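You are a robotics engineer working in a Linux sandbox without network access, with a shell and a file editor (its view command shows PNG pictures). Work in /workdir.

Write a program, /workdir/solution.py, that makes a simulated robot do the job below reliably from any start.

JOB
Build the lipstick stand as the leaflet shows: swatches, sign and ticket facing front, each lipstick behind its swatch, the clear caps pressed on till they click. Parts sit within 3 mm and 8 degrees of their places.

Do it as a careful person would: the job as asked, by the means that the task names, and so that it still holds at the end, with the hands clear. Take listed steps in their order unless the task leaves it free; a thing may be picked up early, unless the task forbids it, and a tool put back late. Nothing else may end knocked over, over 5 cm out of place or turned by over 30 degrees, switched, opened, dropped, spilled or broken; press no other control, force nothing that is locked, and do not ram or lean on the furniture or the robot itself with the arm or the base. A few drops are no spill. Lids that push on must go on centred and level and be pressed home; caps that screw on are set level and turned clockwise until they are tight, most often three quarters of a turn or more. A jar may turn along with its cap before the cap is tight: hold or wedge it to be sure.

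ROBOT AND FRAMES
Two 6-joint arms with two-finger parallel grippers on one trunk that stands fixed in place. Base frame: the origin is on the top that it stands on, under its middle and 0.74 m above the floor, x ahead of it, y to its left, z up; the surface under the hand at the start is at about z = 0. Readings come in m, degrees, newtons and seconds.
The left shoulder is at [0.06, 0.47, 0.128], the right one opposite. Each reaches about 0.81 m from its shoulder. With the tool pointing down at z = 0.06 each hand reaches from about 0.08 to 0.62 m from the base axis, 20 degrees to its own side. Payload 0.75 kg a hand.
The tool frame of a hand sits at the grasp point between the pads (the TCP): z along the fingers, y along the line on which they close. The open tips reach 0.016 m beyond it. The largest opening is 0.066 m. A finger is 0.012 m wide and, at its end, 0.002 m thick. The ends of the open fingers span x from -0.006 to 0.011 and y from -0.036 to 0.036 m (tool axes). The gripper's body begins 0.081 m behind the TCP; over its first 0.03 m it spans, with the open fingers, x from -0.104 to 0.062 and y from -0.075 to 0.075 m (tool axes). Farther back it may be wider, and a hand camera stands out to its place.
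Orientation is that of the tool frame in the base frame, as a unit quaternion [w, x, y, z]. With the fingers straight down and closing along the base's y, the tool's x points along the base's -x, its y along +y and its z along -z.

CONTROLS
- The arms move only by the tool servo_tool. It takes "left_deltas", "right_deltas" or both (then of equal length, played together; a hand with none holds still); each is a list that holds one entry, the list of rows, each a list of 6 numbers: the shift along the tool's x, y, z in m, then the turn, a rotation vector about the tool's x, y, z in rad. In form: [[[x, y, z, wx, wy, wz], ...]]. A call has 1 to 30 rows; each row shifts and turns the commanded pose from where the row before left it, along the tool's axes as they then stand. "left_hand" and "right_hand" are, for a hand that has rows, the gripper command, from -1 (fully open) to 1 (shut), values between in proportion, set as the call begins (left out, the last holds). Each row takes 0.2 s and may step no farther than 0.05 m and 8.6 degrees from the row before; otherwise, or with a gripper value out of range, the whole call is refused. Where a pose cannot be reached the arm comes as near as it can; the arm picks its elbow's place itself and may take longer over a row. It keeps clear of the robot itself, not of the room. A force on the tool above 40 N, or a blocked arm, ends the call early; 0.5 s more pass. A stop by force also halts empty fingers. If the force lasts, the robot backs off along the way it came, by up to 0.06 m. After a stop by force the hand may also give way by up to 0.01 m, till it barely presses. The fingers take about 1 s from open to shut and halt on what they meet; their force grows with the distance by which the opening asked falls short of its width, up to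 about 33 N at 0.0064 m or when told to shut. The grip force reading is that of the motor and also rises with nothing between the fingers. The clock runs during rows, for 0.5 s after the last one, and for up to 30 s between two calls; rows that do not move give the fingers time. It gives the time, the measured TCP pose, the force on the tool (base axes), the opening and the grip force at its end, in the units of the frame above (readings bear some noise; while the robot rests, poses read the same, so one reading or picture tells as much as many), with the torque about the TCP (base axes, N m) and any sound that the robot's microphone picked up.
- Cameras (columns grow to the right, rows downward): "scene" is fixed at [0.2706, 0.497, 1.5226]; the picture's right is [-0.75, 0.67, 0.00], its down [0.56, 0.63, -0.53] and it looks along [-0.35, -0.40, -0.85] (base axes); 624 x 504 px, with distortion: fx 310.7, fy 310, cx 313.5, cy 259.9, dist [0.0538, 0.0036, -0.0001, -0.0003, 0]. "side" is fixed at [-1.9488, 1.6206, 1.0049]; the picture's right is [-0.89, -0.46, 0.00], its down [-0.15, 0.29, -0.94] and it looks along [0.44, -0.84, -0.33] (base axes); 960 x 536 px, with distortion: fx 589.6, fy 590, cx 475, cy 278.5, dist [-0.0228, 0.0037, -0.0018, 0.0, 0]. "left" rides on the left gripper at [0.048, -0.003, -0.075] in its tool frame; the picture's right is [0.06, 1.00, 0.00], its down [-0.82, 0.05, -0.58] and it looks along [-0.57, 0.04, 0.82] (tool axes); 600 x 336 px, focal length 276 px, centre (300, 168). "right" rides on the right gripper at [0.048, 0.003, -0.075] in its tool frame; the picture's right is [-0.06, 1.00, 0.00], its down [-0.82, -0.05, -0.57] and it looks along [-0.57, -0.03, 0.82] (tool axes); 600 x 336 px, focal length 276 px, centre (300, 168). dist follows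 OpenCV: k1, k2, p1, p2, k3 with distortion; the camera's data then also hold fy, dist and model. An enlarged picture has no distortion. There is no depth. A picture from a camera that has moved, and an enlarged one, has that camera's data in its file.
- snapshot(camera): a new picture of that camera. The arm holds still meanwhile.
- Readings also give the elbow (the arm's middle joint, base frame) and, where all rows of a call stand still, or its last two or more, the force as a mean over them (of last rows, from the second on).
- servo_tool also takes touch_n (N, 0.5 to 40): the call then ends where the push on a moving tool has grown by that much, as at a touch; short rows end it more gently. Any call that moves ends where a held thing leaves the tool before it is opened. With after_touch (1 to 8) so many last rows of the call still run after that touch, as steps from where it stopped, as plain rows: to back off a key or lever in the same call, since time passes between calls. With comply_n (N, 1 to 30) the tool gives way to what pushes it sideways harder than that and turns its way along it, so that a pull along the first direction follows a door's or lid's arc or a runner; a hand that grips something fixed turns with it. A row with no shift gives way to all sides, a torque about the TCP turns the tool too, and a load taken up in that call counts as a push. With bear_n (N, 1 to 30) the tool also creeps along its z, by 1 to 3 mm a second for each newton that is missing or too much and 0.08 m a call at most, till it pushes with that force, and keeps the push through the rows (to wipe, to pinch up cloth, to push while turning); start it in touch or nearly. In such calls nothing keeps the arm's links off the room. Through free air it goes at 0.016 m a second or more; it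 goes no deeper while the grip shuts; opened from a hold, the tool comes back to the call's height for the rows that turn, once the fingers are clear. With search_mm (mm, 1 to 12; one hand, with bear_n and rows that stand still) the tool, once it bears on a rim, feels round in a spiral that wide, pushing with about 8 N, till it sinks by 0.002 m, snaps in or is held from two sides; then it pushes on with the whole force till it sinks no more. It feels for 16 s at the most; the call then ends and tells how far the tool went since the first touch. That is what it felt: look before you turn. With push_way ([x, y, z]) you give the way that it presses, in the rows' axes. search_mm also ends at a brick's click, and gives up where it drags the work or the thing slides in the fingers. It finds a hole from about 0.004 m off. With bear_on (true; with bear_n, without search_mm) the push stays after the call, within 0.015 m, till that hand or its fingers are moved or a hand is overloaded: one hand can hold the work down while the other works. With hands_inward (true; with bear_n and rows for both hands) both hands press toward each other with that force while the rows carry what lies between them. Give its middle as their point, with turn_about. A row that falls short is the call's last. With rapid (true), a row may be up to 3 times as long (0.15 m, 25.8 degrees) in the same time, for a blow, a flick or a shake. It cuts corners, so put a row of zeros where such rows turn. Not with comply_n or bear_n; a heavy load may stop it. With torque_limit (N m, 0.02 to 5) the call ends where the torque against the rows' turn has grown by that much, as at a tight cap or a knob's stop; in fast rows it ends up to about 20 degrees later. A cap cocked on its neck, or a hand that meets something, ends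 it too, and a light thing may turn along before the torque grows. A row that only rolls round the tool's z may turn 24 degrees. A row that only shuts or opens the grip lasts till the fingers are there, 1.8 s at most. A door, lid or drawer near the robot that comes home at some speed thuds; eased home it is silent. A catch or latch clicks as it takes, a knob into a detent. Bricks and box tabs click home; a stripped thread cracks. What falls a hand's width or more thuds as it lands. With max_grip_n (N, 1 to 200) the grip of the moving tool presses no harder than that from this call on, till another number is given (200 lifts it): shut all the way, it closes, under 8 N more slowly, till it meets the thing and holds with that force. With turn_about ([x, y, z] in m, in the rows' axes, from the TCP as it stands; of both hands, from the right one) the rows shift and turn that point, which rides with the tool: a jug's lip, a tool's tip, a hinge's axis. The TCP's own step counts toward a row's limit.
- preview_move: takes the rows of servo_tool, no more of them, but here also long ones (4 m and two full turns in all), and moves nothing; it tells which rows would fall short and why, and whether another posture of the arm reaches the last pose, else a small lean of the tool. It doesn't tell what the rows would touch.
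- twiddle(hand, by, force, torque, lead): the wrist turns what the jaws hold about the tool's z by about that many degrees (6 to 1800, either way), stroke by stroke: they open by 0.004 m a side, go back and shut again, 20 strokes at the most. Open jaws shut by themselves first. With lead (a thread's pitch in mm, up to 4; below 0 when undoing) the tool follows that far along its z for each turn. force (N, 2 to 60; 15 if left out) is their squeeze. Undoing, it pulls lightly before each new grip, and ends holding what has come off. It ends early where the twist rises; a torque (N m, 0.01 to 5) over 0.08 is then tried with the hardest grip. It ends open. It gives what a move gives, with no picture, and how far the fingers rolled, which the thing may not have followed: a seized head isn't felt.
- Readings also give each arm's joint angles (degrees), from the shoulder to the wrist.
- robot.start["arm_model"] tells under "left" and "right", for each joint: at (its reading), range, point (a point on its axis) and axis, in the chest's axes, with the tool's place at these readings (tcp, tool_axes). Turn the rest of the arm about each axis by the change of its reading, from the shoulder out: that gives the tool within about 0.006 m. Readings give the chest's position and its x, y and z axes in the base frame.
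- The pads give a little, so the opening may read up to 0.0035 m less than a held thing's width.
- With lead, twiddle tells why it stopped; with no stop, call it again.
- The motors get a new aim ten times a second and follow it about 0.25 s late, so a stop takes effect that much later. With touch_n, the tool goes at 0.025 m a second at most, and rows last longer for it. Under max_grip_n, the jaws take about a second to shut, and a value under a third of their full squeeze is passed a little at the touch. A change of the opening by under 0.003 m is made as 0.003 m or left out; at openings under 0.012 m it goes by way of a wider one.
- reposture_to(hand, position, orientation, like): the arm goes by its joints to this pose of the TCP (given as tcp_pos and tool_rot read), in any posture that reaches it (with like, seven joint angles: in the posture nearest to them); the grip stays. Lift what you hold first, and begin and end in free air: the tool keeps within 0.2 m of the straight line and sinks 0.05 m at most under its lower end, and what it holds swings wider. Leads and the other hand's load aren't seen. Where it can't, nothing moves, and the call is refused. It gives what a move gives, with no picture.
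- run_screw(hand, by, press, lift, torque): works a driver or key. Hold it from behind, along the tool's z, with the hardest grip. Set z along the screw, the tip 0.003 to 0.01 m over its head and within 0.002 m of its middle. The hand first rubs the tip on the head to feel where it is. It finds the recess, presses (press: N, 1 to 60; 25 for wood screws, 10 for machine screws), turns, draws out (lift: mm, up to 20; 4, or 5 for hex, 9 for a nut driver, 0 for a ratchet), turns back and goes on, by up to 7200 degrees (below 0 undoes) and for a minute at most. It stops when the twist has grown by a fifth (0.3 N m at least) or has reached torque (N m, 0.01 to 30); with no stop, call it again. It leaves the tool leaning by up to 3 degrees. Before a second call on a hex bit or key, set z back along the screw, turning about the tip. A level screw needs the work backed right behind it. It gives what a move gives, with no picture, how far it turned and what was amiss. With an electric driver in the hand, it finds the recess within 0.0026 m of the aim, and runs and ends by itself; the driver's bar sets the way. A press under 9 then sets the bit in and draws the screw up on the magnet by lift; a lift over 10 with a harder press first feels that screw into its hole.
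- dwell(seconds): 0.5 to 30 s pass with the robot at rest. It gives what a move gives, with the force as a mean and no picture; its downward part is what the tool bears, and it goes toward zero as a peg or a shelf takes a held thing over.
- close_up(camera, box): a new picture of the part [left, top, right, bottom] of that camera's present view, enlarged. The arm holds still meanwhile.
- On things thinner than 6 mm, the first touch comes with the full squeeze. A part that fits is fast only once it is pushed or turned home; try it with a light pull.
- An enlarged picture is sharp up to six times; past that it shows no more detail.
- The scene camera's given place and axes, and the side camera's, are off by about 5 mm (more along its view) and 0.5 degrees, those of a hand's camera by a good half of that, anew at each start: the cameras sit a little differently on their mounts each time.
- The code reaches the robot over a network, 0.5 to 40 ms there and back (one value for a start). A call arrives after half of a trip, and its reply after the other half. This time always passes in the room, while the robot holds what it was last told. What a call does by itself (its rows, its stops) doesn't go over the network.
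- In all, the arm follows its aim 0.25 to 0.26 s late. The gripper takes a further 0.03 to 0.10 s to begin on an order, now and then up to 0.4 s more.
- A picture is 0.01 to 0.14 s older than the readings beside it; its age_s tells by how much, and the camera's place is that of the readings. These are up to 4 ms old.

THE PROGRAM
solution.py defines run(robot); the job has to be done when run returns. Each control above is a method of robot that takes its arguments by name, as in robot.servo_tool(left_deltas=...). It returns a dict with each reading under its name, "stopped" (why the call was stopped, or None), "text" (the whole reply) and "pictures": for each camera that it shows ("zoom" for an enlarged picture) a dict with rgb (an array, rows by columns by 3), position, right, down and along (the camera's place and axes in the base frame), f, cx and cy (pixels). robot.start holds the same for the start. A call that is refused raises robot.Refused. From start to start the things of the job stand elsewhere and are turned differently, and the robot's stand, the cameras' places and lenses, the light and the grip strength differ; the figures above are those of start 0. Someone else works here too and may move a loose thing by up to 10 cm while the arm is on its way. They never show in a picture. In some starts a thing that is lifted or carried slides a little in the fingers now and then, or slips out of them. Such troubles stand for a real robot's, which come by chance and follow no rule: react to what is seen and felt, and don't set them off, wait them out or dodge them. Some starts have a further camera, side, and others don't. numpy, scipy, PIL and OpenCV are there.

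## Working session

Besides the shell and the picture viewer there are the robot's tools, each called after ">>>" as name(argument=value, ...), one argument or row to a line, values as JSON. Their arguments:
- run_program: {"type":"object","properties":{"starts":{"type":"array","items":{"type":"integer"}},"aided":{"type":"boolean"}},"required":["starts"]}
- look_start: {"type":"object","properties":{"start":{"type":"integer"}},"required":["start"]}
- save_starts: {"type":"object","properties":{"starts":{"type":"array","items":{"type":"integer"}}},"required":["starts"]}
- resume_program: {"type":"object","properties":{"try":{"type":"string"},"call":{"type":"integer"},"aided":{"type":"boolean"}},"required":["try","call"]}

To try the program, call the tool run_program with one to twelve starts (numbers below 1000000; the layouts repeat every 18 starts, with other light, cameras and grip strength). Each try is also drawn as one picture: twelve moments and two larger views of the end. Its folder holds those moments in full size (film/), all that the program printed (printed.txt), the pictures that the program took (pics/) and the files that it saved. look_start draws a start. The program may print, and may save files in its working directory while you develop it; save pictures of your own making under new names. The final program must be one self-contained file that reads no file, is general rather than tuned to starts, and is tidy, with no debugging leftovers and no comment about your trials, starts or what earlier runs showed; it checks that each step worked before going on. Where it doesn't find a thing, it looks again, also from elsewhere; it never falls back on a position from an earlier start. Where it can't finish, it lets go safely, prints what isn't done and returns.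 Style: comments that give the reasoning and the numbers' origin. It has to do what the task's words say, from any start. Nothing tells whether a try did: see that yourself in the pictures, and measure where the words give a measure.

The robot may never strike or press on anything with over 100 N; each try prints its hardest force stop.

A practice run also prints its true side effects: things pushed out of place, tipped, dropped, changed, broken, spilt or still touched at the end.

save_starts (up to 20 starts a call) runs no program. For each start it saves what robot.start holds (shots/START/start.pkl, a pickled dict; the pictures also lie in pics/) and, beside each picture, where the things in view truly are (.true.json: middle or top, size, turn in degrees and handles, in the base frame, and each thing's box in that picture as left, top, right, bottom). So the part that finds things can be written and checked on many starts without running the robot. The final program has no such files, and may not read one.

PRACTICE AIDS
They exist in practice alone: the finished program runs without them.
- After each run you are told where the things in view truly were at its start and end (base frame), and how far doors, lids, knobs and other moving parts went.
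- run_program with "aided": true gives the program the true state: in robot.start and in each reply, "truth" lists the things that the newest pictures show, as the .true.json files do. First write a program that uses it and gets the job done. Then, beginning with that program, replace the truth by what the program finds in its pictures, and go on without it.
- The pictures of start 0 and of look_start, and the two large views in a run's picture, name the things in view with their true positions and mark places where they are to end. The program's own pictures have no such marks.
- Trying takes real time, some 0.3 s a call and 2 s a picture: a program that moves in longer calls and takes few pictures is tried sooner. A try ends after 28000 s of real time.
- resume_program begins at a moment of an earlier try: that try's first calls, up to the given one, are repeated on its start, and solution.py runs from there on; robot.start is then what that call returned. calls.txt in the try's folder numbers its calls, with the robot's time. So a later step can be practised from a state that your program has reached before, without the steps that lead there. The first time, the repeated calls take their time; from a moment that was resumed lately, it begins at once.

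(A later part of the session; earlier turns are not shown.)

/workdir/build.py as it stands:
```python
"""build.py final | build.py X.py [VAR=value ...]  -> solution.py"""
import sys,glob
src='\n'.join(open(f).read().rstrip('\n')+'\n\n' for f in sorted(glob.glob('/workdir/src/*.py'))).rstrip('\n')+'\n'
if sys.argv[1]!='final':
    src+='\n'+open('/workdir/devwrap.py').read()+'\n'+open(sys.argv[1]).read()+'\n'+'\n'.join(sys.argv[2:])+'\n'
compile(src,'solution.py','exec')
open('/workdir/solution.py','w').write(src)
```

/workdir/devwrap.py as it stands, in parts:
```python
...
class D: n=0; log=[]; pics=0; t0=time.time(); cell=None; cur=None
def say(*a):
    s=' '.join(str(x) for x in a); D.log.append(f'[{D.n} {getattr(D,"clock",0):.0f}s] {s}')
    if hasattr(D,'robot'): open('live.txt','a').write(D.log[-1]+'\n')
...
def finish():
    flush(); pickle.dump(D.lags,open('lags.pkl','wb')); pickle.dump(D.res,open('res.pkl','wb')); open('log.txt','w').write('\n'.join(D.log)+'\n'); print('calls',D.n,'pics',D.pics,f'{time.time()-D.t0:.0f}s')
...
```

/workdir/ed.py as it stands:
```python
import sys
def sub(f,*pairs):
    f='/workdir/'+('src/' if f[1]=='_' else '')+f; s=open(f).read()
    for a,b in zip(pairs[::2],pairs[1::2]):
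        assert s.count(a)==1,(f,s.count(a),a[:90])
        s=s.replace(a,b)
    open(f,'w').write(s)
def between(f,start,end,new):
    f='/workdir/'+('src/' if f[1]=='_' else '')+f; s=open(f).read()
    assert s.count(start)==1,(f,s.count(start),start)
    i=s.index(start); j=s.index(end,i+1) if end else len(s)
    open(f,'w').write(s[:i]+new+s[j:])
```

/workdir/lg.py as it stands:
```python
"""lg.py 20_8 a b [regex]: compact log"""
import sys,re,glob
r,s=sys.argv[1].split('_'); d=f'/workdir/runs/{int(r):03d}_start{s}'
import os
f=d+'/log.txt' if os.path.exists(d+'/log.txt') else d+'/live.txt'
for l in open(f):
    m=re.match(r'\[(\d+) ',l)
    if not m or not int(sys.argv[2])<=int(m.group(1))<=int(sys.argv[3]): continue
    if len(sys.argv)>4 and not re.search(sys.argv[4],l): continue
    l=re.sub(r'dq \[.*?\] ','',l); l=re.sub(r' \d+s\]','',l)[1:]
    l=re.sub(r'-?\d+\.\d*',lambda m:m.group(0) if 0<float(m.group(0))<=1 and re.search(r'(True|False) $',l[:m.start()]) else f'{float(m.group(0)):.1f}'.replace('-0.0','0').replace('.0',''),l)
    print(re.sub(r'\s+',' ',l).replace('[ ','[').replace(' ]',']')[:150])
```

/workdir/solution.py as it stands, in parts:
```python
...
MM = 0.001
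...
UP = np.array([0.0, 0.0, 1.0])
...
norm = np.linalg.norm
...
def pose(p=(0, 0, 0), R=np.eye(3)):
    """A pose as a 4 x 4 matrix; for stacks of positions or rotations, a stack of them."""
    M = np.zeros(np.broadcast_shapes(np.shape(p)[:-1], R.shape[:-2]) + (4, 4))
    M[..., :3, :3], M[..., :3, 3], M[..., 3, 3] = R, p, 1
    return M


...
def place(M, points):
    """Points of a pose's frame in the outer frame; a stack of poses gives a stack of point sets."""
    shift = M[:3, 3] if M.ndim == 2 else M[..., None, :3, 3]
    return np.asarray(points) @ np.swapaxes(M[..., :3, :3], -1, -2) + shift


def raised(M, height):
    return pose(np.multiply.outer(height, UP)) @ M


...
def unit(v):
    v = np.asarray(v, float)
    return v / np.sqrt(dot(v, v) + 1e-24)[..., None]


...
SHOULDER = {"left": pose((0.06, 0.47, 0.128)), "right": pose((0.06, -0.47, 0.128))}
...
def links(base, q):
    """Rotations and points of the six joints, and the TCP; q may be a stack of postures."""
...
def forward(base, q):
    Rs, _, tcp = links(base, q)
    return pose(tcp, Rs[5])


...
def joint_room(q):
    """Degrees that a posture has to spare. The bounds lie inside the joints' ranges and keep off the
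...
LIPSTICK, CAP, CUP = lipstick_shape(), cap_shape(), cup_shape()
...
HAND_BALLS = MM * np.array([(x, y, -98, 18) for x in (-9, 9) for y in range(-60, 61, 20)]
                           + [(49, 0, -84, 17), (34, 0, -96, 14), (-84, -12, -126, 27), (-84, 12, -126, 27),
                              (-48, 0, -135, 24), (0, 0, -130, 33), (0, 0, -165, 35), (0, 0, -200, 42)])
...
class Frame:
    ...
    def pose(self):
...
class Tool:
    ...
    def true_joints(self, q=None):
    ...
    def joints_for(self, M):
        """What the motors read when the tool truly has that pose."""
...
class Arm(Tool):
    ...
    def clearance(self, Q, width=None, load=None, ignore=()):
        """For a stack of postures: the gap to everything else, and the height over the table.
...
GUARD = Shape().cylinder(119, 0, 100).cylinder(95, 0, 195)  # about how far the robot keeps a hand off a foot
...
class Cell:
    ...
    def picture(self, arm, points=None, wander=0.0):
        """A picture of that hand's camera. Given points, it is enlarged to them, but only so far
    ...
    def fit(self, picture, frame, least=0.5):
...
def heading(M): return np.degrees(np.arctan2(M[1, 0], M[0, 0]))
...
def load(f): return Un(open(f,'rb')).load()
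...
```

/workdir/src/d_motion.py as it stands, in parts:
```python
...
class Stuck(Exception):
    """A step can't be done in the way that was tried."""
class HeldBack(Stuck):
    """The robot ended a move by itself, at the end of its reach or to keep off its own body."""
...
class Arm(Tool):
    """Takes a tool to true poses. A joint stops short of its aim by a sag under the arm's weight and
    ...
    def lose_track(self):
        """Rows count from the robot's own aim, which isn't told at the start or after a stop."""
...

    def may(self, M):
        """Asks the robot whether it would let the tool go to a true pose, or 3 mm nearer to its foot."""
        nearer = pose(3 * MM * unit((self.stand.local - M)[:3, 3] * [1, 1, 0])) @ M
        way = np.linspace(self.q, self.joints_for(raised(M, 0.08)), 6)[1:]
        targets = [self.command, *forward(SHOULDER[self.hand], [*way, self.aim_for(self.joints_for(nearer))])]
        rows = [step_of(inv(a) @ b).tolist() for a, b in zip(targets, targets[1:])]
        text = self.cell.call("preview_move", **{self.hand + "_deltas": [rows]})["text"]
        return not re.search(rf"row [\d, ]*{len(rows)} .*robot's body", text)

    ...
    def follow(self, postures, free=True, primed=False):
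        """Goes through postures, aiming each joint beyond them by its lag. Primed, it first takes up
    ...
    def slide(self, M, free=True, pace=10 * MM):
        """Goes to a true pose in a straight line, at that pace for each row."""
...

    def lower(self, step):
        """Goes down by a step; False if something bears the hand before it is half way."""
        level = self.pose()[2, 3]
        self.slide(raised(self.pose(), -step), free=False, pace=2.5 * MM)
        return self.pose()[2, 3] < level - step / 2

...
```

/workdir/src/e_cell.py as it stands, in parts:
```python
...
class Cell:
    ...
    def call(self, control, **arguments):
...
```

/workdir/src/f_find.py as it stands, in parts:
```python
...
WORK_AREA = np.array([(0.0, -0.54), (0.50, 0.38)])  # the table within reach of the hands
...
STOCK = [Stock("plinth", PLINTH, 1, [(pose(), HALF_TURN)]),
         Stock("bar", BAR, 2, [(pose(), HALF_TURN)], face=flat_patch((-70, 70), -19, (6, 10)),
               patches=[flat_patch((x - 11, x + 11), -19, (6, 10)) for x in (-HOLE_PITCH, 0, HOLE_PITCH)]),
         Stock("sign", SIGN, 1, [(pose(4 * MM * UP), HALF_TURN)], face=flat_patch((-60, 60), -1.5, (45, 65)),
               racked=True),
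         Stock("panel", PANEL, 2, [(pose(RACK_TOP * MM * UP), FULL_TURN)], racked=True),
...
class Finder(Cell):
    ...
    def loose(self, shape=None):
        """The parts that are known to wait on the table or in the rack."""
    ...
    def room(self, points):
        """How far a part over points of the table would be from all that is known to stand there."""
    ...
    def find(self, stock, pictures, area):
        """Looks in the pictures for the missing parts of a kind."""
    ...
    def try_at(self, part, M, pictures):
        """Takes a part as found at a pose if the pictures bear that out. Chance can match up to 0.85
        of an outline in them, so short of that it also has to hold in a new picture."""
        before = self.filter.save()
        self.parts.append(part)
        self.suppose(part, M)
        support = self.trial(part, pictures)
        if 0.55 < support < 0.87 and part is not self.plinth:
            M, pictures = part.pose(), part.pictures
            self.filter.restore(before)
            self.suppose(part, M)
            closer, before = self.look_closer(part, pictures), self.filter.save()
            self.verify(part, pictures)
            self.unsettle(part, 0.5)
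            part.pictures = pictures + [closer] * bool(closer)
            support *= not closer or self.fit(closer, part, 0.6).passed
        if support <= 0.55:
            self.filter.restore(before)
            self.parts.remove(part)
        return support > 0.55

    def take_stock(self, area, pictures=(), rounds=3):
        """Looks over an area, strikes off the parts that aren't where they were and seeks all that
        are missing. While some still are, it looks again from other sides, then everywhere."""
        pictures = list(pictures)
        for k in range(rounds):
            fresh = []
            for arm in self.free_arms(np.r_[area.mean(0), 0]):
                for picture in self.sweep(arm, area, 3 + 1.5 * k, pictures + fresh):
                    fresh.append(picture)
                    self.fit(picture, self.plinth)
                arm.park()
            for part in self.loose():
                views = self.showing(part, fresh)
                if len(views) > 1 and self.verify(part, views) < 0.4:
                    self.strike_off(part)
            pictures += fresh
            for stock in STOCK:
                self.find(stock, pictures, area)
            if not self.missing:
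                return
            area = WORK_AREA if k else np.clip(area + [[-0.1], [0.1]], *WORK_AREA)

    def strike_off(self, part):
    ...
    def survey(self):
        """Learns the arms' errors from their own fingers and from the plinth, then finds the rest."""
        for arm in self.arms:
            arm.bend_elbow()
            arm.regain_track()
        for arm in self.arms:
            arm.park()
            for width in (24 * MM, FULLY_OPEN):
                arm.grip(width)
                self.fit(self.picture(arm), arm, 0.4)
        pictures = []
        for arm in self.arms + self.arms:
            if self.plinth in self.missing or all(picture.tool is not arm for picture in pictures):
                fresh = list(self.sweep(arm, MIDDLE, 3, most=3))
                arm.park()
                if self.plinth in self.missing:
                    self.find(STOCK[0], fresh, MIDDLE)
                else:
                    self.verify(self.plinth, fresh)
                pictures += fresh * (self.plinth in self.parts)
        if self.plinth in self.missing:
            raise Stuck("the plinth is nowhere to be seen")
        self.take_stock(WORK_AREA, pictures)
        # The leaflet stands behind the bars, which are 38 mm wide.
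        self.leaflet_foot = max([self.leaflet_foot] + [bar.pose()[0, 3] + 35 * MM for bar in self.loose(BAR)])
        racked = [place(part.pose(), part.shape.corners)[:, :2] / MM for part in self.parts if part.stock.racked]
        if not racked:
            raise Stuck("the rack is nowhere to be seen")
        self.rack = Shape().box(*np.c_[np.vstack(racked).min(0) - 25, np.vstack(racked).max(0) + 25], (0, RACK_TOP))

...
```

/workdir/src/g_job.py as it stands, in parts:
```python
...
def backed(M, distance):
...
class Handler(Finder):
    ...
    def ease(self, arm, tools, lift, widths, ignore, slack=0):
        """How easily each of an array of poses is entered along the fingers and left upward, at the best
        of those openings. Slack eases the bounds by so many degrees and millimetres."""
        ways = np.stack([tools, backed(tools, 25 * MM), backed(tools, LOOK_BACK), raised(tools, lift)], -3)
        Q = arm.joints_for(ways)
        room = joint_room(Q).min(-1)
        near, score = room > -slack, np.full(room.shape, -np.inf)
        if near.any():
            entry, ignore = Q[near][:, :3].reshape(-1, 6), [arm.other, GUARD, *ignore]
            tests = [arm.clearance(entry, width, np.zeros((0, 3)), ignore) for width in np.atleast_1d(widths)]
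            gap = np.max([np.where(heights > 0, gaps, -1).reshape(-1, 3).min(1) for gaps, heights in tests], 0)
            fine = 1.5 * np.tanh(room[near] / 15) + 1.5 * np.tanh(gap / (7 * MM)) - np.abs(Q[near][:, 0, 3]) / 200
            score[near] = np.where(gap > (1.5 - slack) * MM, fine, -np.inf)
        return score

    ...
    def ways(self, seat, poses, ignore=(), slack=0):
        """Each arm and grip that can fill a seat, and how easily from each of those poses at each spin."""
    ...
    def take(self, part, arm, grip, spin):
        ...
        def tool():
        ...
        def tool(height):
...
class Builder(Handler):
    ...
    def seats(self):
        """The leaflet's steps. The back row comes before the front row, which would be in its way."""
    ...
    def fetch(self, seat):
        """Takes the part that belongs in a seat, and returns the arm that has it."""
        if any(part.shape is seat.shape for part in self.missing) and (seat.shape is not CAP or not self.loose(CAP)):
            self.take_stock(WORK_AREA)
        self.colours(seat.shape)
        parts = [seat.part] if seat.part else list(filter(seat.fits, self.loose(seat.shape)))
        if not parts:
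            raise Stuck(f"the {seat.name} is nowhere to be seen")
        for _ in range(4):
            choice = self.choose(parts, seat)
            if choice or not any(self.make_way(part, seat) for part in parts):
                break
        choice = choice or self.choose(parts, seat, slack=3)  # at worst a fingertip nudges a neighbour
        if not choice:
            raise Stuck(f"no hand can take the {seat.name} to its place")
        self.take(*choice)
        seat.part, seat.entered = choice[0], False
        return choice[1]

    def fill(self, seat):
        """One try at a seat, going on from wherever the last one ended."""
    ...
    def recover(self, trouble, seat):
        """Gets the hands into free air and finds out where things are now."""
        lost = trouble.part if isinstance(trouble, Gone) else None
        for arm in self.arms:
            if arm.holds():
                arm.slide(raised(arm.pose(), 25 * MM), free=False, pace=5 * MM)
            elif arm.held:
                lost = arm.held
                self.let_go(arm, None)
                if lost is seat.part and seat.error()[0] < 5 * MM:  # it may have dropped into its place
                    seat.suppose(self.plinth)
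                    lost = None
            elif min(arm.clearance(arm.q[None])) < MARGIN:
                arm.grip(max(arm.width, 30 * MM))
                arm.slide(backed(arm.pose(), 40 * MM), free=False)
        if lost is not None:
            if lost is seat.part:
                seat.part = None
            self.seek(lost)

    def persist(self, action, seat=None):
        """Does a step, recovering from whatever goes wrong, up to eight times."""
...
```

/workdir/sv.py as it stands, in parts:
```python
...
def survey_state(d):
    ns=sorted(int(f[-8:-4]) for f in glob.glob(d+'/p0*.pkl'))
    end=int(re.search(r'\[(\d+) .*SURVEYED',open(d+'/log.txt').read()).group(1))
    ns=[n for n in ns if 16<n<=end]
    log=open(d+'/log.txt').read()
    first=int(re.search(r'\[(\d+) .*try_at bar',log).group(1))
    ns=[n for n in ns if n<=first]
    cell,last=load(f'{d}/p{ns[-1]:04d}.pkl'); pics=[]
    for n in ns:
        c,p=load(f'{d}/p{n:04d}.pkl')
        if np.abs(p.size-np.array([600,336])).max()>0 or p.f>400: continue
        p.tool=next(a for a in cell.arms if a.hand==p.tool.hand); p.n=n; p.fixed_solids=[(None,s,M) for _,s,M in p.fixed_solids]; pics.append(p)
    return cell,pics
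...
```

View /workdir/tmp/m.png

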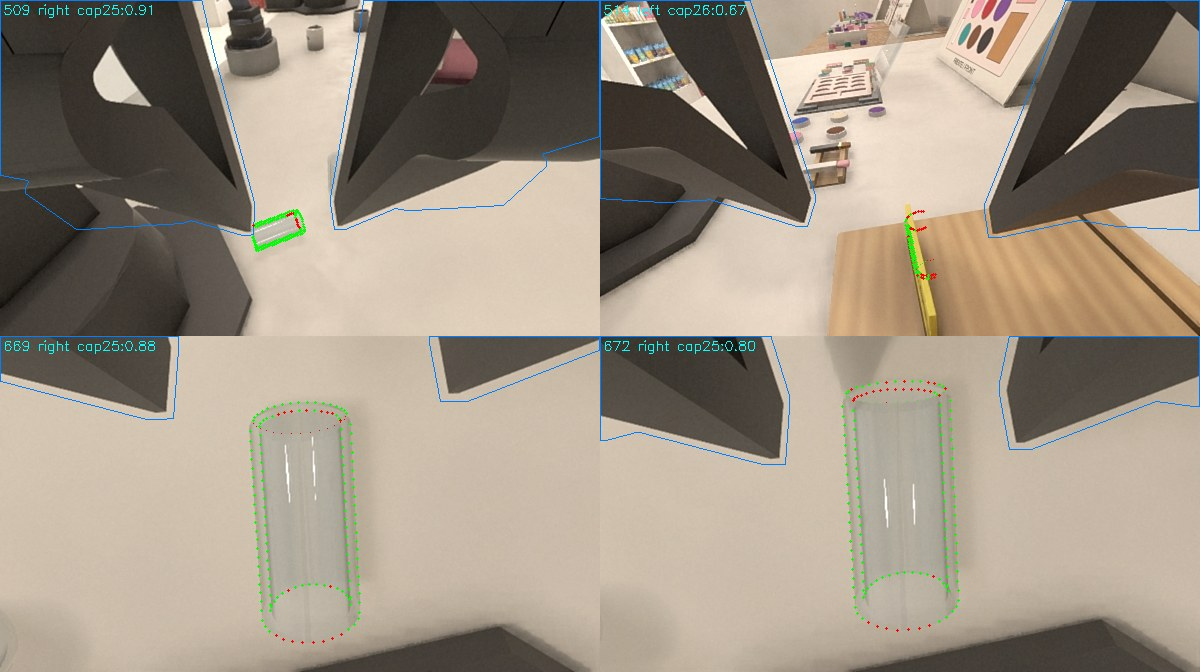

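```bash
cd /workdir && python lg.py 37_147 0 100 'try_at cap True'; for s in 93 111; do grep -A4 "out of reach" runs/037_start$s/log.txt | cut -c1-170; done; grep -E "^ *(67[2-4]|58[0-3]) " runs/037_start165/calls.txt | cut -c1-300 | tail -3; ls runs/037_start165 | grep -v -E '^(o|p)0' | head -20; echo; cat runs/03[3467]_*/log.txt | grep "try_at .* True" | grep -v closer | python -c "
import sys,re
v=[(max(map(float,re.findall(r'\[([^\]]*)\]',l)[-1].split()[-1:])),l.split()[3],l) for l in sys.stdin]
v.sort()
for a in v[:22]: print(a[2][:110].strip())"
```

```text
61 try_at cap True [216.4 -310.9] -0 lean 0 [0.8 0.8 0.8 0.8] 8 
64 try_at cap True [226.7 -174.7] -0 lean 0 [0.8 0.8 0.8 0.8] 9 closer 0.9 n=146 
66 try_at cap True [229.7 -222.7] 1 lean 0 [0.8 0.8 0.7 0.8] 8 closer 0.9 n=146 
66 try_at cap True [348.9 -168.8] -1 lean 0 [0.8 0.8 0.8 0.8] 8 
66 try_at cap True [103.2 -329.9] 0 lean 0 [0.7 0.7 0.7 0.7] 6 
68 try_at cap True [155.8 -385.4] 125 lean 90 [0.8 0.7 0.7 0.8] 9 closer 0.8 n=59 
[801 1385s] TEXT right hand out of reach, approached as far as the arm can: row 6 (row 6: the arm would meet the robot's body; short by 0.004 m and 0.0 degrees)
[801 1385s] TROUBLE cap of the front middle lipstick the right arm fell short
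[802 1385s] grip right 38.6 -> 38.6 0.1
[803 1387s] slide right 4 dq [-0.1   0.41  0.18  0.47  0.17 -0.21] mm [-2.   -0.04 -0.83] F [-0.8, 0.9, -4.8] w=38.6
[804 1387s] MAY NOT
[585 1017s] TEXT right hand out of reach, approached as far as the arm can: row 6 (row 6: the arm would meet the robot's body; short by 0.005 m and 0.0 degrees)
[585 1017s] TROUBLE cap of the front middle lipstick the right arm fell short
[586 1017s] grip right 39.5 -> 39.5 0.0
[587 1019s] slide right 5 dq [ 0.34  0.47  0.18  0.29 -0.33 -0.25] mm [-1.65  0.8  -1.91] F [0.2, 0.9, -5.1] w=39.5
[588 1019s] choose cap [ 150.14 -382.95   10.08] right toolz [ 0.77  0.   -0.64] toolx [-0.64  0.   -0.77] w=21 spin -90 t=1.0
--
[648 1114s] TEXT right hand out of reach, approached as far as the arm can: row 6 (row 6: the arm would meet the robot's body; short by 0.005 m and 0.0 degrees)
[648 1114s] TROUBLE cap of the front right lipstick the right arm fell short
[649 1115s] grip right 39.3 -> 39.3 0.0
[650 1116s] slide right 5 dq [-0.5   0.23  0.52  0.65 -0.13 -0.89] mm [-2.   -0.72 -1.64] F [-0.7, 1.6, -5.2] w=39.3
[651 1116s] MAY NOT
672 1047.2 s close_up
673 1049.3 s servo_tool
674 1050.1 s servo_tool
calls.txt
film
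film.png
lags.pkl
live.txt
log.txt
pics
printed.txt
r0303.pkl
r0689.pkl
res.pkl
solution.py
state_0069.pkl
state_0102.pkl
state_0135.pkl
state_0181.pkl
state_0214.pkl
state_0336.pkl
state_0365.pkl
state_0388.pkl

[69 206s] try_at cap True [322.46 393.97] 7 lean 90 [0.56 0.49 0.57 0.55] 6
[58 146s] try_at cup True [208.15 219.47] 1 lean 0 [0.58 0.7  0.49 0.59] 7
[68 203s] try_at cap True [  99.89 -324.87] -0 lean 0 [0.68 0.73 0.73 0.67] 8
[70 200s] try_at cap True [ 245.52 -472.15] 1 lean 0 [0.67 0.7  0.67 0.67] 8
[59 178s] try_at cap True [ 255.95 -321.22] 1 lean 0 [0.68 0.68 0.67 0.68] 8
[61 182s] try_at cap True [ 192.34 -368.44] 2 lean 0 [0.68 0.7  0.7  0.68] 8
[62 200s] try_at cap True [ 104.1  -324.31] 1 lean 0 [0.68 0.7  0.68 0.68] 6
[55 129s] try_at cup True [ 94.81 117.95] 1 lean 0 [0.68 0.69 0.72 0.68] 8
[63 180s] try_at cap True [  99.1  -337.37] 1 lean 0 [0.69 0.75 0.75 0.69] 4
[65 202s] try_at cap True [ 121.08 -299.1 ] 1 lean 0 [0.69 0.66 0.68 0.69] 8
[60 183s] try_at cap True [ 115.21 -322.3 ] 1 lean 0 [0.7  0.71 0.72 0.7 ] 7
[61 182s] try_at cap True [ 220.63 -260.59] -0 lean 0 [0.7 0.7 0.7 0.7] 8
[71 222s] try_at cap True [ 189.99 -359.69] -54 lean 90 [0.69 0.73 0.74 0.71] 8
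[77 234s] try_at cap True [ 152.15 -382.64] 127 lean 90 [0.71 0.73 0.73 0.71] 7
[61 168s] try_at cap True [ 122.08 -230.85] -1 lean 0 [0.72 0.72 0.73 0.72] 7
[63 209s] try_at cap True [ 137.17 -308.2 ] -0 lean 0 [0.73 0.75 0.76 0.73] 8
[65 198s] try_at cap True [ 103.35 -328.49] -0 lean 0 [0.72 0.75 0.75 0.73] 6
[66 185s] try_at cap True [ 103.19 -329.85] 0 lean 0 [0.73 0.74 0.73 0.73] 6
[62 182s] try_at cap True [ 101.   -325.56] 1 lean 0 [0.74 0.74 0.74 0.74] 7
[63 209s] try_at cap True [ 131.96 -267.61] -0 lean 0 [0.75 0.77 0.78 0.74] 8
[63 209s] try_at cap True [ 186.07 -386.61] -2 lean 0 [0.74 0.75 0.76 0.74] 8
[65 198s] try_at cap True [ 216.17 -309.37] -1 lean 0 [0.75 0.72 0.74 0.74] 8
```

```bash
cd /workdir && cat > t.py <<'EOF'
from solution import *
import glob
for d,n in (('147',580),('93',800),('111',584),('111',647),('165',672),('165',725)):
    f=[f for f in sorted(glob.glob(f'runs/037_start{d}/p0*.pkl')) if int(f[-8:-4])<=n][-1]
    c,pic=load(f); arm=c.arms[1]; part=c.tried_grips[-1][0]
    line=[l for l in open(f'runs/037_start{d}/log.txt') if 'choose cap' in l and int(l[1:].split()[0])<n][-1]
    M=arm.pose()@pose(25*MM*UP); q=arm.joints_for(M)
    Rs,joints,tcp=links(arm.stand.local,arm.true_joints(q))
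    balls=place(M,HAND_BALLS[:,:3]); r=norm((balls-arm.stand.local[:3,3])[:,:2],axis=1)
    k=np.argsort(r-HAND_BALLS[:,3])[:3]
    print(d,f[-8:],'tcp',M[:3,3]*1000,'z',M[:3,2],'x',M[:3,0],'q',q,'err',arm.errors[:6])
    for i in k: print('    ball',HAND_BALLS[i]*1000,'r',f'{r[i]*1000:.0f} z {balls[i,2]*1000:.0f}')
    i=np.argmin(balls[:,2]-HAND_BALLS[:,3]); print('    lowest',HAND_BALLS[i]*1000,balls[i]*1000, 'clear',np.array(arm.clearance(q[None],ignore=[GUARD,part])).ravel()*1000,'guard',arm.clearance(q[None],ignore=[part])[0]*1000)
    M0=forward(SHOULDER['right'],q); b=place(M0,HAND_BALLS[k,:3]); print('    as read: r',norm((b-SHOULDER['right'][:3,3])[:,:2],axis=1)*1000,'z',b[:,2]*1000)
EOF
python t.py; python lg.py 37_165 726 736 | head
```

```text
147 0580.pkl tcp [ 105.01 -329.14   39.73] z [-0.5  -0.   -0.86] x [ 0.86  0.01 -0.5 ] q [  46.66  -11.61  149.58   21.33   66.29 -143.4 ] err [-0.12 -0.55 -0.65  1.41  0.12 -4.22]
    ball [ -9.  60. -98.  18.] r 118 z 129
    ball [ -84.   12. -126.   27.] r 136 z 191
    ball [  9.  60. -98.  18.] r 129 z 120
    lowest [ 49.   0. -84.  17.] [ 189.54 -328.27   87.79] clear [16.62 21.6 ] guard [-5.15]
    as read: r [112.32 137.86 122.87] z [130.69 188.88 121.87]
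93 0800.pkl tcp [ 103.02 -323.14   39.87] z [-0.5   0.01 -0.87] x [ 0.87  0.01 -0.5 ] q [  46.26  -11.78  149.5    21.69   66.18 -143.77] err [-0.16 -0.46 -0.68  1.33  0.18 -4.09]
    ball [ -9.  60. -98.  18.] r 118 z 129
    ball [ -84.   12. -126.   27.] r 136 z 191
    ball [  9.  60. -98.  18.] r 130 z 120
    lowest [ 49.   0. -84.  17.] [ 187.52 -323.23   87.99] clear [21.49 21.59] guard [-0.86]
    as read: r [113.04 138.06 123.62] z [130.83 189.49 122.02]
111 0584.pkl tcp [ 101.24 -324.88   40.08] z [-0.5  -0.01 -0.87] x [ 0.87  0.02 -0.5 ] q [  46.71  -11.43  149.06   20.89   66.61 -144.25] err [-0.56 -0.6  -0.57  1.38  0.07 -4.02]
    ball [ -9.  60. -98.  18.] r 120 z 129
    ball [ -84.   12. -126.   27.] r 136 z 191
    ball [  9.  60. -98.  18.] r 132 z 120
    lowest [ 49.   0. -84.  17.] [ 185.62 -323.24   88.38] clear [19.13 21.92] guard [-3.06]
    as read: r [115.07 137.82 126.03] z [131.39 189.73 122.61]
111 0647.pkl tcp [ 100.61 -325.31   40.06] z [-0.5  -0.01 -0.87] x [ 0.87  0.02 -0.5 ] q [  46.94  -11.71  149.25   20.78   66.46 -143.82] err [-0.56 -0.6  -0.58  1.38  0.08 -4.03]
    ball [ -9.  60. -98.  18.] r 119 z 130
    ball [ -84.   12. -126.   27.] r 136 z 191
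    ball [  9.  60. -98.  18.] r 131 z 121
    lowest [ 49.   0. -84.  17.] [ 184.8  -323.71   88.71] clear [18.68 21.95] guard [-3.62]
    as read: r [114.03 137.41 124.94] z [131.57 189.56 122.86]
165 0672.pkl tcp [ 183.08 -359.62   15.28] z [-0.53 -0.39 -0.75] x [-0.6  -0.45  0.66] q [ 40.01  11.43 133.29   0.7   76.96   6.25] err [ 0.02 -0.4  -0.61  1.37  0.07 -4.08]
    ball [ 49.   0. -84.  17.] r 181 z 111
    ball [ 34.   0. -96.  14.] r 201 z 110
    ball [  9. -20. -98.  18.] r 220 z 95
    lowest [ -84.  -12. -126.   27.] [ 307.52 -281.99   54.84] clear [39.8   1.84] guard [28.8]
    as read: r [178.42 197.46 216.15] z [111.27 110.31  96.57]
165 0725.pkl tcp [ 183.22 -358.28   17.68] z [-0.41 -0.31 -0.86] x [-0.69 -0.52  0.51] q [ 40.85   3.48 138.24   0.35  69.77   7.11] err [ 0.02 -0.39 -0.62  1.37  0.07 -4.1 ]
    ball [ 49.   0. -84.  17.] r 165 z 115
    ball [ 34.   0. -96.  14.] r 184 z 118
    ball [  9. -20. -98.  18.] r 206 z 106
    lowest [ -84.   12. -126.   27.] [ 285.36 -266.43   82.55] clear [42.16  2.92] guard [29.74]
    as read: r [162.24 181.11 201.84] z [115.07 117.52 107.47]
726 slide right 5 mm [0.8 0.5 -0.3] F [0.7, 0.7, 2.6] w=38.5 
731 settle right 5 calls [-0.7 -0.4 -0.5 -0.8 -0.4 -0.5] 
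732 grip right 0 -> 19.5 32.5 
733 slide right 8 mm [-1.1 -0.5 -0.4] F [0.2, 0.4, -4.6] w=19.5 
735 follow_chain right 28 mm [-0.5 -1.7 -0.5] F [-1.8, -7.9, 0.3] w=19.5 
736 slide right 2 mm [-1.2 0.4 -0.8] F [-0.5, -0.5, 2.2] w=19.5 
```

```bash
cd /workdir; grep "try_at .* False.*closer" runs/03[3467]_*/log.txt | sed 's/runs.0//; s/.log.txt//' | cut -c1-150; echo; grep -h "try_at .* True.*closer" runs/03[3467]_*/log.txt | sed 's/.*closer //; s/n=//' | sort -n | head -12 | tr '\n' ';'; echo;  grep -h "try_at .* True.*closer" runs/03[3467]_*/log.txt | sed 's/.*closer //; s/n=//' | sort -k2 -n | head -12 | tr '\n' ';'; echo; grep -h "try_at .* True.*closer" runs/03[3467]_*/log.txt | wc -l; grep -h SURVEYED runs/03[3467]_*/log.txt | sed 's/.*SURVEYED//' | sort | uniq -c; grep -h SURVEYED runs/03[3467]_*/log.txt | cut -d' ' -f1 | tr -d '[' | sort -n | tr '\n' ' '
```

```text
34_start26:[61 170s] try_at sign False [461.54 332.12] -90 lean 0 [0.83 0.56 0.84] 0 closer 0.59 n=276
34_start26:[63 174s] try_at sign False [457.39 359.69] -82 lean 0 [0.56 0.53 0.74 0.75] 0 closer 0.48 n=275
34_start32:[63 166s] try_at sign False [369.91 296.4 ] -100 lean 0 [0.49 0.5  0.56 0.54] 0 closer 0.28 n=240
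34_start32:[65 169s] try_at sign False [453.62 315.82] -91 lean 0 [0.68 0.59 0.58 0.68] 0 closer 0.55 n=237
34_start32:[67 172s] try_at sign False [393.95 294.28] -92 lean 0 [0.52 0.56 0.5  0.49] 0 closer 0.27 n=266
34_start40:[61 174s] try_at panel False [341.32 258.98] -89 lean 0 [0.76 0.44 0.87 0.76] 0 closer 0.57 n=206
34_start40:[63 176s] try_at panel False [341.88 254.28] -81 lean 0 [0.76 0.46 0.86 0.78] 0 closer 0.48 n=213
36_start44:[61 179s] try_at sign False [390.62 298.18] -87 lean 0 [0.53 0.57 0.58 0.57] 0 closer 0.16 n=278
36_start48:[65 214s] try_at cap False [ 151.48 -324.75] 0 lean 0 [0.77 0.76 0.77 0.77] 0 closer 0.47 n=19
36_start50:[61 179s] try_at sign False [307.   296.14] -78 lean 0 [0.57 0.56 0.56 0.5 ] 0 closer 0.32 n=110
36_start50:[63 182s] try_at sign False [292.62 356.61] -84 lean 0 [0.54 0.57 0.58 0.56] 0 closer 0.43 n=275
36_start50:[66 191s] try_at sign False [296.64 354.54] -97 lean 0 [0.65 0.6  0.61 0.6 ] 0 closer 0.26 n=117
36_start50:[68 196s] try_at sign False [352.26 299.72] -90 lean 0 [0.57 0.53 0.62 0.56] 0 closer 0.30 n=278
36_start50:[70 199s] try_at sign False [317.06 297.54] -86 lean 0 [0.58 0.55 0.6  0.56] 0 closer 0.25 n=276
36_start50:[72 202s] try_at sign False [293.17 298.8 ] -95 lean 0 [0.54 0.56 0.55 0.54] 0 closer 0.32 n=276
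36_start50:[74 206s] try_at sign False [321.63 359.48] -92 lean 0 [0.54 0.59 0.6  0.55] 0 closer 0.11 n=119
36_start50:[76 210s] try_at sign False [372.11 298.87] -94 lean 0 [0.57 0.56 0.56 0.55] 0 closer 0.24 n=272
36_start50:[78 213s] try_at sign False [352.58 294.65] -106 lean 0 [0.64 0.64 0.62 0.64] 0 closer 0.37 n=278
36_start50:[80 216s] try_at sign False [397.13 295.34] -105 lean 0 [0.57 0.55 0.59 0.67] 0 closer 0.52 n=240
36_start50:[82 218s] try_at sign False [450.13 329.5 ] -97 lean 0 [0.74 0.72 0.58 0.74] 0 closer 0.55 n=256
37_start147:[59 151s] try_at sign False [457.97 317.61] -89 lean 0 [0.77 0.76 0.65 0.78] 0 closer 0.59 n=272
37_start165:[62 182s] try_at cap False [ 213.85 -306.56] 1 lean 0 [0.74 0.73 0.75 0.74] 0 closer 0.48 n=27
37_start93:[69 198s] try_at cap False [ 223.85 -168.65] -1 lean 0 [0.76 0.76 0.75 0.76] 0 closer 0.00 n=5
37_start93:[73 202s] try_at cap False [ 228.8  -175.89] -0 lean 0 [0.76 0.71 0.75 0.75] 0 closer 0.00 n=5

0.60 146;0.64 146;0.68 146;0.68 146;0.68 146;0.69 275;0.70 146;0.70 278;0.71 146;0.71 146;0.72 106;0.72 146;
0.75 12;1.00 16;0.92 24;1.00 26;0.83 29;0.97 36;0.96 47;0.83 59;0.88 60;0.74 66;0.97 66;1.00 66;
266
     40  missing []
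58 63 63 64 66 67 67 67 68 68 69 69 69 70 70 70 71 72 72 72 73 73 74 74 74 74 75 75 76 77 78 78 79 79 91 98 102 107 121 122 
```

```bash
cd /workdir && for k in sign panel ticket bar cup lipstick cap; do echo -n "$k: "; grep -h "try_at $k True.*closer" runs/03[3467]_*/log.txt | sed 's/.*closer //; s/ n=.*//' | sort -n | head -14 | tr '\n' ' '; echo " of $(grep -h "try_at $k True.*closer" runs/03[3467]_*/log.txt | wc -l)"; done; grep "try_at sign True" runs/03[3467]_*/log.txt | sed 's/runs.0//; s/.log.txt//; s/try_at sign True//; s/lean 0//' | awk '{$1=$1};1' | cut -c1-100 | grep -v "\[0\.9[0-9]*\]" | head -40
```

```text
sign: 0.69 0.70 0.73 0.76 0.82 0.83 0.85 0.86 0.87 0.88 0.89 0.90 0.93 0.93  of 26
panel: 0.88 0.88 0.96 0.97 0.98 0.99 1.00 1.00 1.00 1.00 1.00  of 11
ticket: 0.97  of 1
bar: 0.92  of 1
cup: 0.72 0.74 0.75 0.78 0.79 0.81 0.84 0.84 0.85 0.88 0.90 0.90 0.92 0.92  of 52
lipstick:  of 0
cap: 0.60 0.64 0.68 0.68 0.68 0.70 0.71 0.71 0.72 0.73 0.74 0.74 0.74 0.75  of 175
33_start1:[57 147s] [458.85 230.29] -91 [0.85 0.89] 8 closer 0.83 n=277
33_start10:[63 177s] [453.57 233.29] -91 [0.81 0.8 0.81 0.82] 8 closer 0.90 n=278
33_start13:[58 154s] [452.71 230.76] -90 [0.79 0.84 0.72 0.81] 7 closer 0.76 n=278
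33_start2:[57 150s] [447.82 231.37] -90 [0.84 0.84 0.84 0.83] 9 closer 1.00 n=120
33_start3:[61 158s] [455.58 284.76] -91 [0.86 0.86] 7 closer 0.70 n=278
33_start4:[56 156s] [455.37 280.1 ] -89 [0.86 0.84] 7 closer 0.96 n=243
33_start5:[58 170s] [454.41 234.93] -89 [0.78 0.79 0.79 0.81] 9 closer 0.96 n=243
33_start7:[59 140s] [441.34 231.12] -90 [0.88] 6
33_start9:[56 144s] [453.53 233.64] -90 [0.86 0.89] 7 closer 0.97 n=244
34_start15:[58 153s] [447.52 234.87] -89 [0.86 0.88] 8 closer 0.93 n=244
34_start16:[62 165s] [458.68 232.09] -91 [0.6 0.71 0.64 0.65] 5 closer 0.69 n=275
34_start17:[55 143s] [460.52 232.88] -89 [0.86 0.86] 6 closer 0.89 n=279
34_start21:[58 159s] [457.56 281.47] -89 [0.82 0.82 0.65 0.83] 6 closer 0.95 n=241
34_start21:[254 566s] [451.29 281.75] -89 [0.76 0.83 0.87 0.94] 6 closer 1.00 n=118
34_start24:[58 154s] [450.69 234.26] -89 [0.85 0.86] 7 closer 0.86 n=279
34_start26:[91 291s] [460.41 271.65] -90 [0.89] 6
34_start29:[56 143s] [460.32 229.97] -90 [0.82 0.81 0.84 0.83] 8 closer 0.85 n=277
34_start30:[66 182s] [450.58 228.42] -90 [0.78 0.85 0.78] 9 closer 0.93 n=253
34_start32:[122 389s] [452.38 279.06] -91 [0.75 0.75 0.76 0.75] 9 closer 0.93 n=122
34_start32:[325 730s] [446.69 278.39] -91 [0.87] 8
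34_start40:[59 141s] [453.58 281.17] -91 [0.8 0.8 0.87] 7
36_start45:[55 129s] [455.02 230.9 ] -90 [0.8 0.8 0.88] 7
36_start46:[58 154s] [453.73 232.91] -89 [0.87 0.89] 7 closer 0.99 n=277
36_start47:[61 158s] [459.7 231.05] -91 [0.7 0.71 0.71 0.74] 8 closer 0.82 n=277
36_start48:[56 156s] [461.66 231.28] -86 [0.78 0.79 0.65 0.76] 5 closer 0.73 n=263
36_start49:[58 152s] [453.67 230.92] -90 [0.81 0.82 0.81 0.81] 8 closer 0.96 n=277
36_start57:[55 136s] [458.99 285.5 ] -90 [0.87] 5
37_start111:[60 157s] [458.89 280.77] -90 [0.86 0.87] 7 closer 0.97 n=277
37_start129:[57 141s] [456.3 283.77] -90 [0.89] 3
37_start147:[61 153s] [458.61 279.3 ] -90 [0.87 0.87] 5 closer 0.96 n=275
37_start165:[53 129s] [448.08 283.39] -84 [0.83 0.89] 5
37_start51:[59 155s] [448.39 229.43] -90 [0.78 0.73 0.76 0.78] 8 closer 0.95 n=241
37_start53:[58 146s] [457.7 230.04] -90 [0.77 0.77 0.81 0.79] 8 closer 0.88 n=276
37_start54:[57 132s] [401.61 285.69] -89 [0.88] 6
37_start55:[61 146s] [452.49 230.47] -91 [0.82 0.89] 7
37_start93:[60 160s] [455.77 285.09] -88 [0.8 0.81 0.82 0.83] 8 closer 0.87 n=277
```

```bash
cd /workdir && cat > t.py <<'EOF'
from ed import *
sub('d_motion.py','''    def may(self, M):
        """Asks the robot whether it would let the tool go to a true pose, or 3 mm nearer to its foot."""
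        nearer = pose(3 * MM * unit((self.stand.local - M)[:3, 3] * [1, 1, 0])) @ M
''','''    def off_foot(self, M, distance):
        """That pose, shifted level and away from the arm's foot."""
        return pose(distance * unit((M - self.stand.local)[:3, 3] * [1, 1, 0])) @ M

    def may(self, M):
        """Asks the robot whether it would let the tool go to a true pose, and 3 mm nearer to its foot."""
        nearer = self.off_foot(M, -3 * MM)
''',
'''    def lower(self, step):''','''    def retreat(self, M):
        """Slides out of a tight spot. At the bound that the robot keeps round its own body every short
        row falls short, but one long row gets clear."""
        try:
            self.slide(M, free=False, pace=5 * MM)
        except HeldBack:
            self.follow([self.joints_for(self.off_foot(M, 6 * MM))], free=False)

    def lower(self, step):''')
sub('g_job.py','''            fine = 1.5 * np.tanh(room[near] / 15) + 1.5 * np.tanh(gap / (7 * MM)) - np.abs(Q[near][:, 0, 3]) / 200
            score[near] = np.where(gap > (1.5 - slack) * MM, fine, -np.inf)
''','''            guard, _ = arm.clearance(entry[::3], np.min(widths), np.zeros((0, 3)), [None, arm.other, *self.parts])
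            fine = 1.5 * np.tanh(room[near] / 15) + 1.5 * np.tanh(gap / (7 * MM)) + np.tanh(guard / (6 * MM))
            score[near] = np.where(gap > (1.5 - slack) * MM, fine - np.abs(entry[::3, 3]) / 200, -np.inf)
''',
'''        parts = [seat.part] if seat.part else list(filter(seat.fits, self.loose(seat.shape)))
''','''        parts = [seat.part] if seat.part and seat.part.parent else list(filter(seat.fits, self.loose(seat.shape)))
''',
'''        if not choice:
            raise Stuck(f"no hand can take the {seat.name} to its place")
        self.take(*choice)
        seat.part, seat.entered = choice[0], False
''','''        if not choice:
            for part in set(parts) & set(self.loose()):  # they may have been mistaken, so they are sought anew
                self.strike_off(part)
            raise Stuck(f"no hand can take the {seat.name} to its place")
        seat.part, seat.entered = choice[0], False
        self.take(*choice)
''',
'''                arm.slide(raised(arm.pose(), 25 * MM), free=False, pace=5 * MM)
''','''                arm.retreat(raised(arm.pose(), 25 * MM))
''',
'''                arm.slide(backed(arm.pose(), 40 * MM), free=False)
''','''                arm.retreat(backed(arm.pose(), 40 * MM))
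''')
sub('f_find.py','''        """Takes a part as found at a pose if the pictures bear that out. Chance can match up to 0.85
        of an outline in them, so short of that it also has to hold in a new picture."""''',
'''        """Takes a part as found at a pose if the pictures bear that out. Chance can match up to 0.85
        of an outline in them, so short of that it also has to hold in a new picture, where chance
        stays under 0.6. A clear cap's faint outline may do little better than that."""''',
'''            support *= not closer or self.fit(closer, part, 0.6).passed
''','''            fit = closer and self.fit(closer, part, 0.58 if part.shape.clear else 0.64)
            support *= fit.passed if fit and fit.weight > 40 else support > 0.65
''',
'''            for stock in STOCK:
                self.find(stock, pictures, area)
''','''            for stock in STOCK:
                if not self.rack and all(part.shape in (CUP, LIPSTICK, CAP) for part in self.missing):
                    self.locate_rack()
                self.find(stock, pictures, area)
''',
'''        self.take_stock(WORK_AREA, pictures)
        # The leaflet''','''        self.take_stock(WORK_AREA, pictures)
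        self.locate_rack()

    def locate_rack(self):
        """With the rack and the leaflet placed, nothing unknown is taller than a lipstick, so the
        hands may come lower from then on."""
        # The leaflet''')
EOF
python t.py && python build.py x5.py SAVE_PICS=True && cat > t.py <<'EOF'
from solution import *
import glob
Arm.may=lambda s,M:True
for d,step in (('147',15),('93',15),('111',15),('111',16),('52',10),('53',10),('55',16)):
    for f in sorted(glob.glob(f'runs/037_start{d}/state_*.pkl')):
        c,k,n=load(f)
        if k==step: break
    seat=list(itertools.islice(c.seats(),step+1))[-1]
    parts=list(filter(seat.fits,c.loose(seat.shape)))
    t=time.time(); opts=[(score, part, arm, grip, spin) for arm, grip, scores in c.ways(seat, np.array([p.pose() for p in parts])) for part, by in zip(parts,scores) for spin,score in zip(seat.kind.spins,by) if score>-np.inf]
    opts.sort(key=lambda o:-o[0]); print(d,step,len(opts),f'{time.time()-t:.1f}')
    for s,p,a,g,sp in opts[:4]:
        q=a.joints_for(p.pose()@sp@g.tool)[None]
        print(f'   {s:.2f}',p.pose()[:3,3]*1000,a.hand,g.tool[:3,2],f'{heading(sp):.0f}','guard',a.clearance(q,g.width+.008,np.zeros((0,3)),[None,a.other,*c.parts])[0]*1000,'gap',a.clearance(q,g.width+.018,np.zeros((0,3)),[GUARD,a.other,p])[0]*1000,'room',joint_room(q))
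EOF
python t.py
```

```text
147 15 24 0.4
   6.72 [ 155.62 -385.81   10.51] right [ 0.77  0.   -0.64] -90 guard [29.7] gap [40.85] room [32.01]
   6.51 [ 103.66 -329.51   -0.03] right [ 0.5   0.   -0.87] -150 guard [7.66] gap [19.81] room [11.97]
   6.45 [ 155.62 -385.81   10.51] right [ 0.87  0.   -0.5 ] -90 guard [28.88] gap [41.12] room [26.7]
   6.29 [ 103.66 -329.51   -0.03] right [ 0.5   0.   -0.87] -165 guard [3.91] gap [17.32] room [18.31]
93 15 23 0.4
   6.61 [ 100.49 -324.45   -0.  ] right [ 0.5   0.   -0.87] -150 guard [11.48] gap [23.33] room [11.89]
   6.55 [ 100.49 -324.45   -0.  ] right [ 0.5   0.   -0.87] -165 guard [7.14] gap [21.06] room [18.25]
   6.26 [ 100.49 -324.45   -0.  ] right [ 0.5   0.   -0.87] -45 guard [6.62] gap [20.93] room [8.86]
   6.23 [ 100.49 -324.45   -0.  ] right [ 0.5   0.   -0.87] -135 guard [12.97] gap [27.12] room [5.53]
111 15 23 0.4
   6.72 [ 150.15 -382.95   10.07] right [ 0.77  0.   -0.64] -90 guard [27.03] gap [38.05] room [31.91]
   6.57 [  98.11 -325.64   -0.01] right [ 0.5   0.   -0.87] -150 guard [9.72] gap [21.6] room [11.19]
   6.45 [ 150.15 -382.95   10.07] right [ 0.87  0.   -0.5 ] -90 guard [26.11] gap [38.33] room [26.58]
   6.43 [  98.11 -325.64   -0.01] right [ 0.5   0.   -0.87] -165 guard [5.42] gap [19.31] room [17.52]
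111 16 21 0.3
   6.58 [  98.69 -325.21   -0.02] right [ 0.5   0.   -0.87] 30 guard [10.31] gap [22.21] room [11.14]
   6.48 [  98.69 -325.21   -0.02] right [ 0.5   0.   -0.87] 15 guard [6.07] gap [19.9] room [17.47]
   6.20 [  98.69 -325.21   -0.02] right [ 0.5   0.   -0.87] 135 guard [5.32] gap [19.71] room [9.42]
   6.15 [  98.69 -325.21   -0.02] right [ 0.5   0.   -0.87] 45 guard [11.82] gap [26.03] room [4.81]
52 10 2 0.3
   2.82 [ 139.39 -372.61   -0.  ] right [ 0.5   0.   -0.87] -165 guard [-13.35] gap [-0.19] room [2.75]
   2.70 [ 139.39 -372.61   -0.  ] right [ 0.5   0.   -0.87] -90 guard [-13.4] gap [-0.33] room [2.14]
53 10 24 0.3
   5.74 [ 150.5  -356.67   -0.  ] right [ 0.5   0.   -0.87] -75 guard [3.93] gap [15.25] room [9.83]
   5.71 [ 150.5  -356.67   -0.  ] right [ 0.5   0.   -0.87] 180 guard [4.32] gap [8.07] room [9.78]
   5.44 [ 150.5  -356.67   -0.  ] right [ 0.5   0.   -0.87] -90 guard [5.95] gap [15.14] room [3.64]
   5.34 [ 150.5  -356.67   -0.  ] right [ 0.64  0.   -0.77] -75 guard [7.45] gap [10.97] room [4.89]
55 16 10 0.3
   4.40 [ 194.15 -491.26   -0.02] right [ 0.5   0.   -0.87] -120 guard [-10.99] gap [5.62] room [12.76]
   4.33 [ 194.15 -491.26   -0.02] right [ 0.5   0.   -0.87] -135 guard [-5.77] gap [6.76] room [6.6]
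   4.31 [ 194.15 -491.26   -0.02] right [ 0.34  0.   -0.94] -120 guard [-16.69] gap [3.31] room [12.65]
   4.20 [ 194.15 -491.26   -0.02] right [ 0.5   0.   -0.87] -150 guard [-3.32] gap [9.58] room [0.51]
```

```bash
cd /workdir && cat > x11.py <<'EOF'
def run(robot):
    D.robot=robot; summary=[]
    try:
        c,_=load('/workdir/runs/037_start147/p0580.pkl'); D.n=581
        full,_,_=load('/workdir/runs/037_start147/state_0573.pkl')
        for a,b in zip(c.kit,full.kit): a.pictures=[]
        c.call('dwell',seconds=.5); c.arms[1].lose_track()
        for k,seat in enumerate(c.seats()):
            if k<len(c.done): continue
            D.pecks=''
            if k==15: c.recover(HeldBack('x'),seat)
            try: c.persist(c.fill,seat); c.done.append(seat)
            finally: summary.append(f'{k}{D.pecks}')
            if k==16: break
    except Exception: say(traceback.format_exc()); print(traceback.format_exc()[-400:])
    print(' '.join(summary)); finish()
EOF
python build.py x11.py; ls runs/037_start147/state_05*
```

```text
runs/037_start147/state_0529.pkl
runs/037_start147/state_0573.pkl
```

>>> resume_program(
  try="037_start147",
  call=581,
  aided=true,
)

```text
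start 147: the program ran to its end; ended at 1127 s after 93 calls; force stops 0; side effects: none; picture: runs/038_start147/film.png
truly, at the start (base frame, m): lipstick stand plinth middle [0.312, 0.002, 0.011], turned -93.0 degrees; stepped side panel middle [0.341, 0.26, 0.066], turned -90.0 degrees; stepped side panel middle [0.341, 0.2, 0.066], turned -90.0 degrees; pale swatch bar middle [0.331, -0.303, 0.008], turned -96.0 degrees; dark swatch bar middle [0.42, -0.267, 0.008], turned -104.0 degrees; header sign middle [0.453, 0.28, 0.047], turned -90.0 degrees; price ticket middle [0.336, 0.34, 0.028], turned -90.0 degrees; white swab cup middle [0.102, 0.098, 0.021], turned -81.0 degrees; grey swab cup middle [0.187, 0.217, 0.021], turned -96.0 degrees; beige lipstick middle [0.156, -0.282, 0.034], turned -55.0 degrees; pink lipstick middle [0.178, -0.1, 0.034], turned -101.0 degrees; orange lipstick middle [0.208, -0.443, 0.034], turned -109.0 degrees; red lipstick middle [0.279, -0.168, 0.034], turned -125.0 degrees; purple lipstick middle [0.252, -0.284, 0.034], turned -87.0 degrees; brown lipstick middle [0.17, -0.194, 0.034], turned -97.0 degrees; lipstick cap middle [0.341, -0.167, 0.022], turned -126.0 degrees
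truly, at the end (base frame, m): lipstick stand plinth middle [0.312, 0.002, 0.011], turned -93.0 degrees; stepped side panel middle [0.342, 0.086, 0.07], turned -93.0 degrees; stepped side panel middle [0.334, -0.084, 0.07], turned -93.0 degrees; pale swatch bar middle [0.305, 0.003, 0.046], turned -93.0 degrees; dark swatch bar middle [0.347, 0.001, 0.086], turned -93.0 degrees; header sign middle [0.379, -0.002, 0.145], turned -93.0 degrees; price ticket middle [0.336, 0.34, 0.028], turned -90.0 degrees; white swab cup middle [0.102, 0.098, 0.021], turned -81.0 degrees; grey swab cup middle [0.187, 0.217, 0.021], turned -96.0 degrees; beige lipstick middle [0.307, 0.05, 0.076], turned -180.0 degrees; pink lipstick middle [0.305, 0.003, 0.076], turned -45.0 degrees; orange lipstick middle [0.303, -0.044, 0.076], turned 99.0 degrees; red lipstick middle [0.349, 0.048, 0.116], turned 158.0 degrees; purple lipstick middle [0.347, 0.001, 0.116], turned 166.0 degrees; brown lipstick middle [0.345, -0.046, 0.116], turned 126.0 degrees; lipstick cap middle [0.345, -0.046, 0.136], turned 131.0 degrees
15!++H(20) 16++H(16)
calls 674 pics 11 1328s
```

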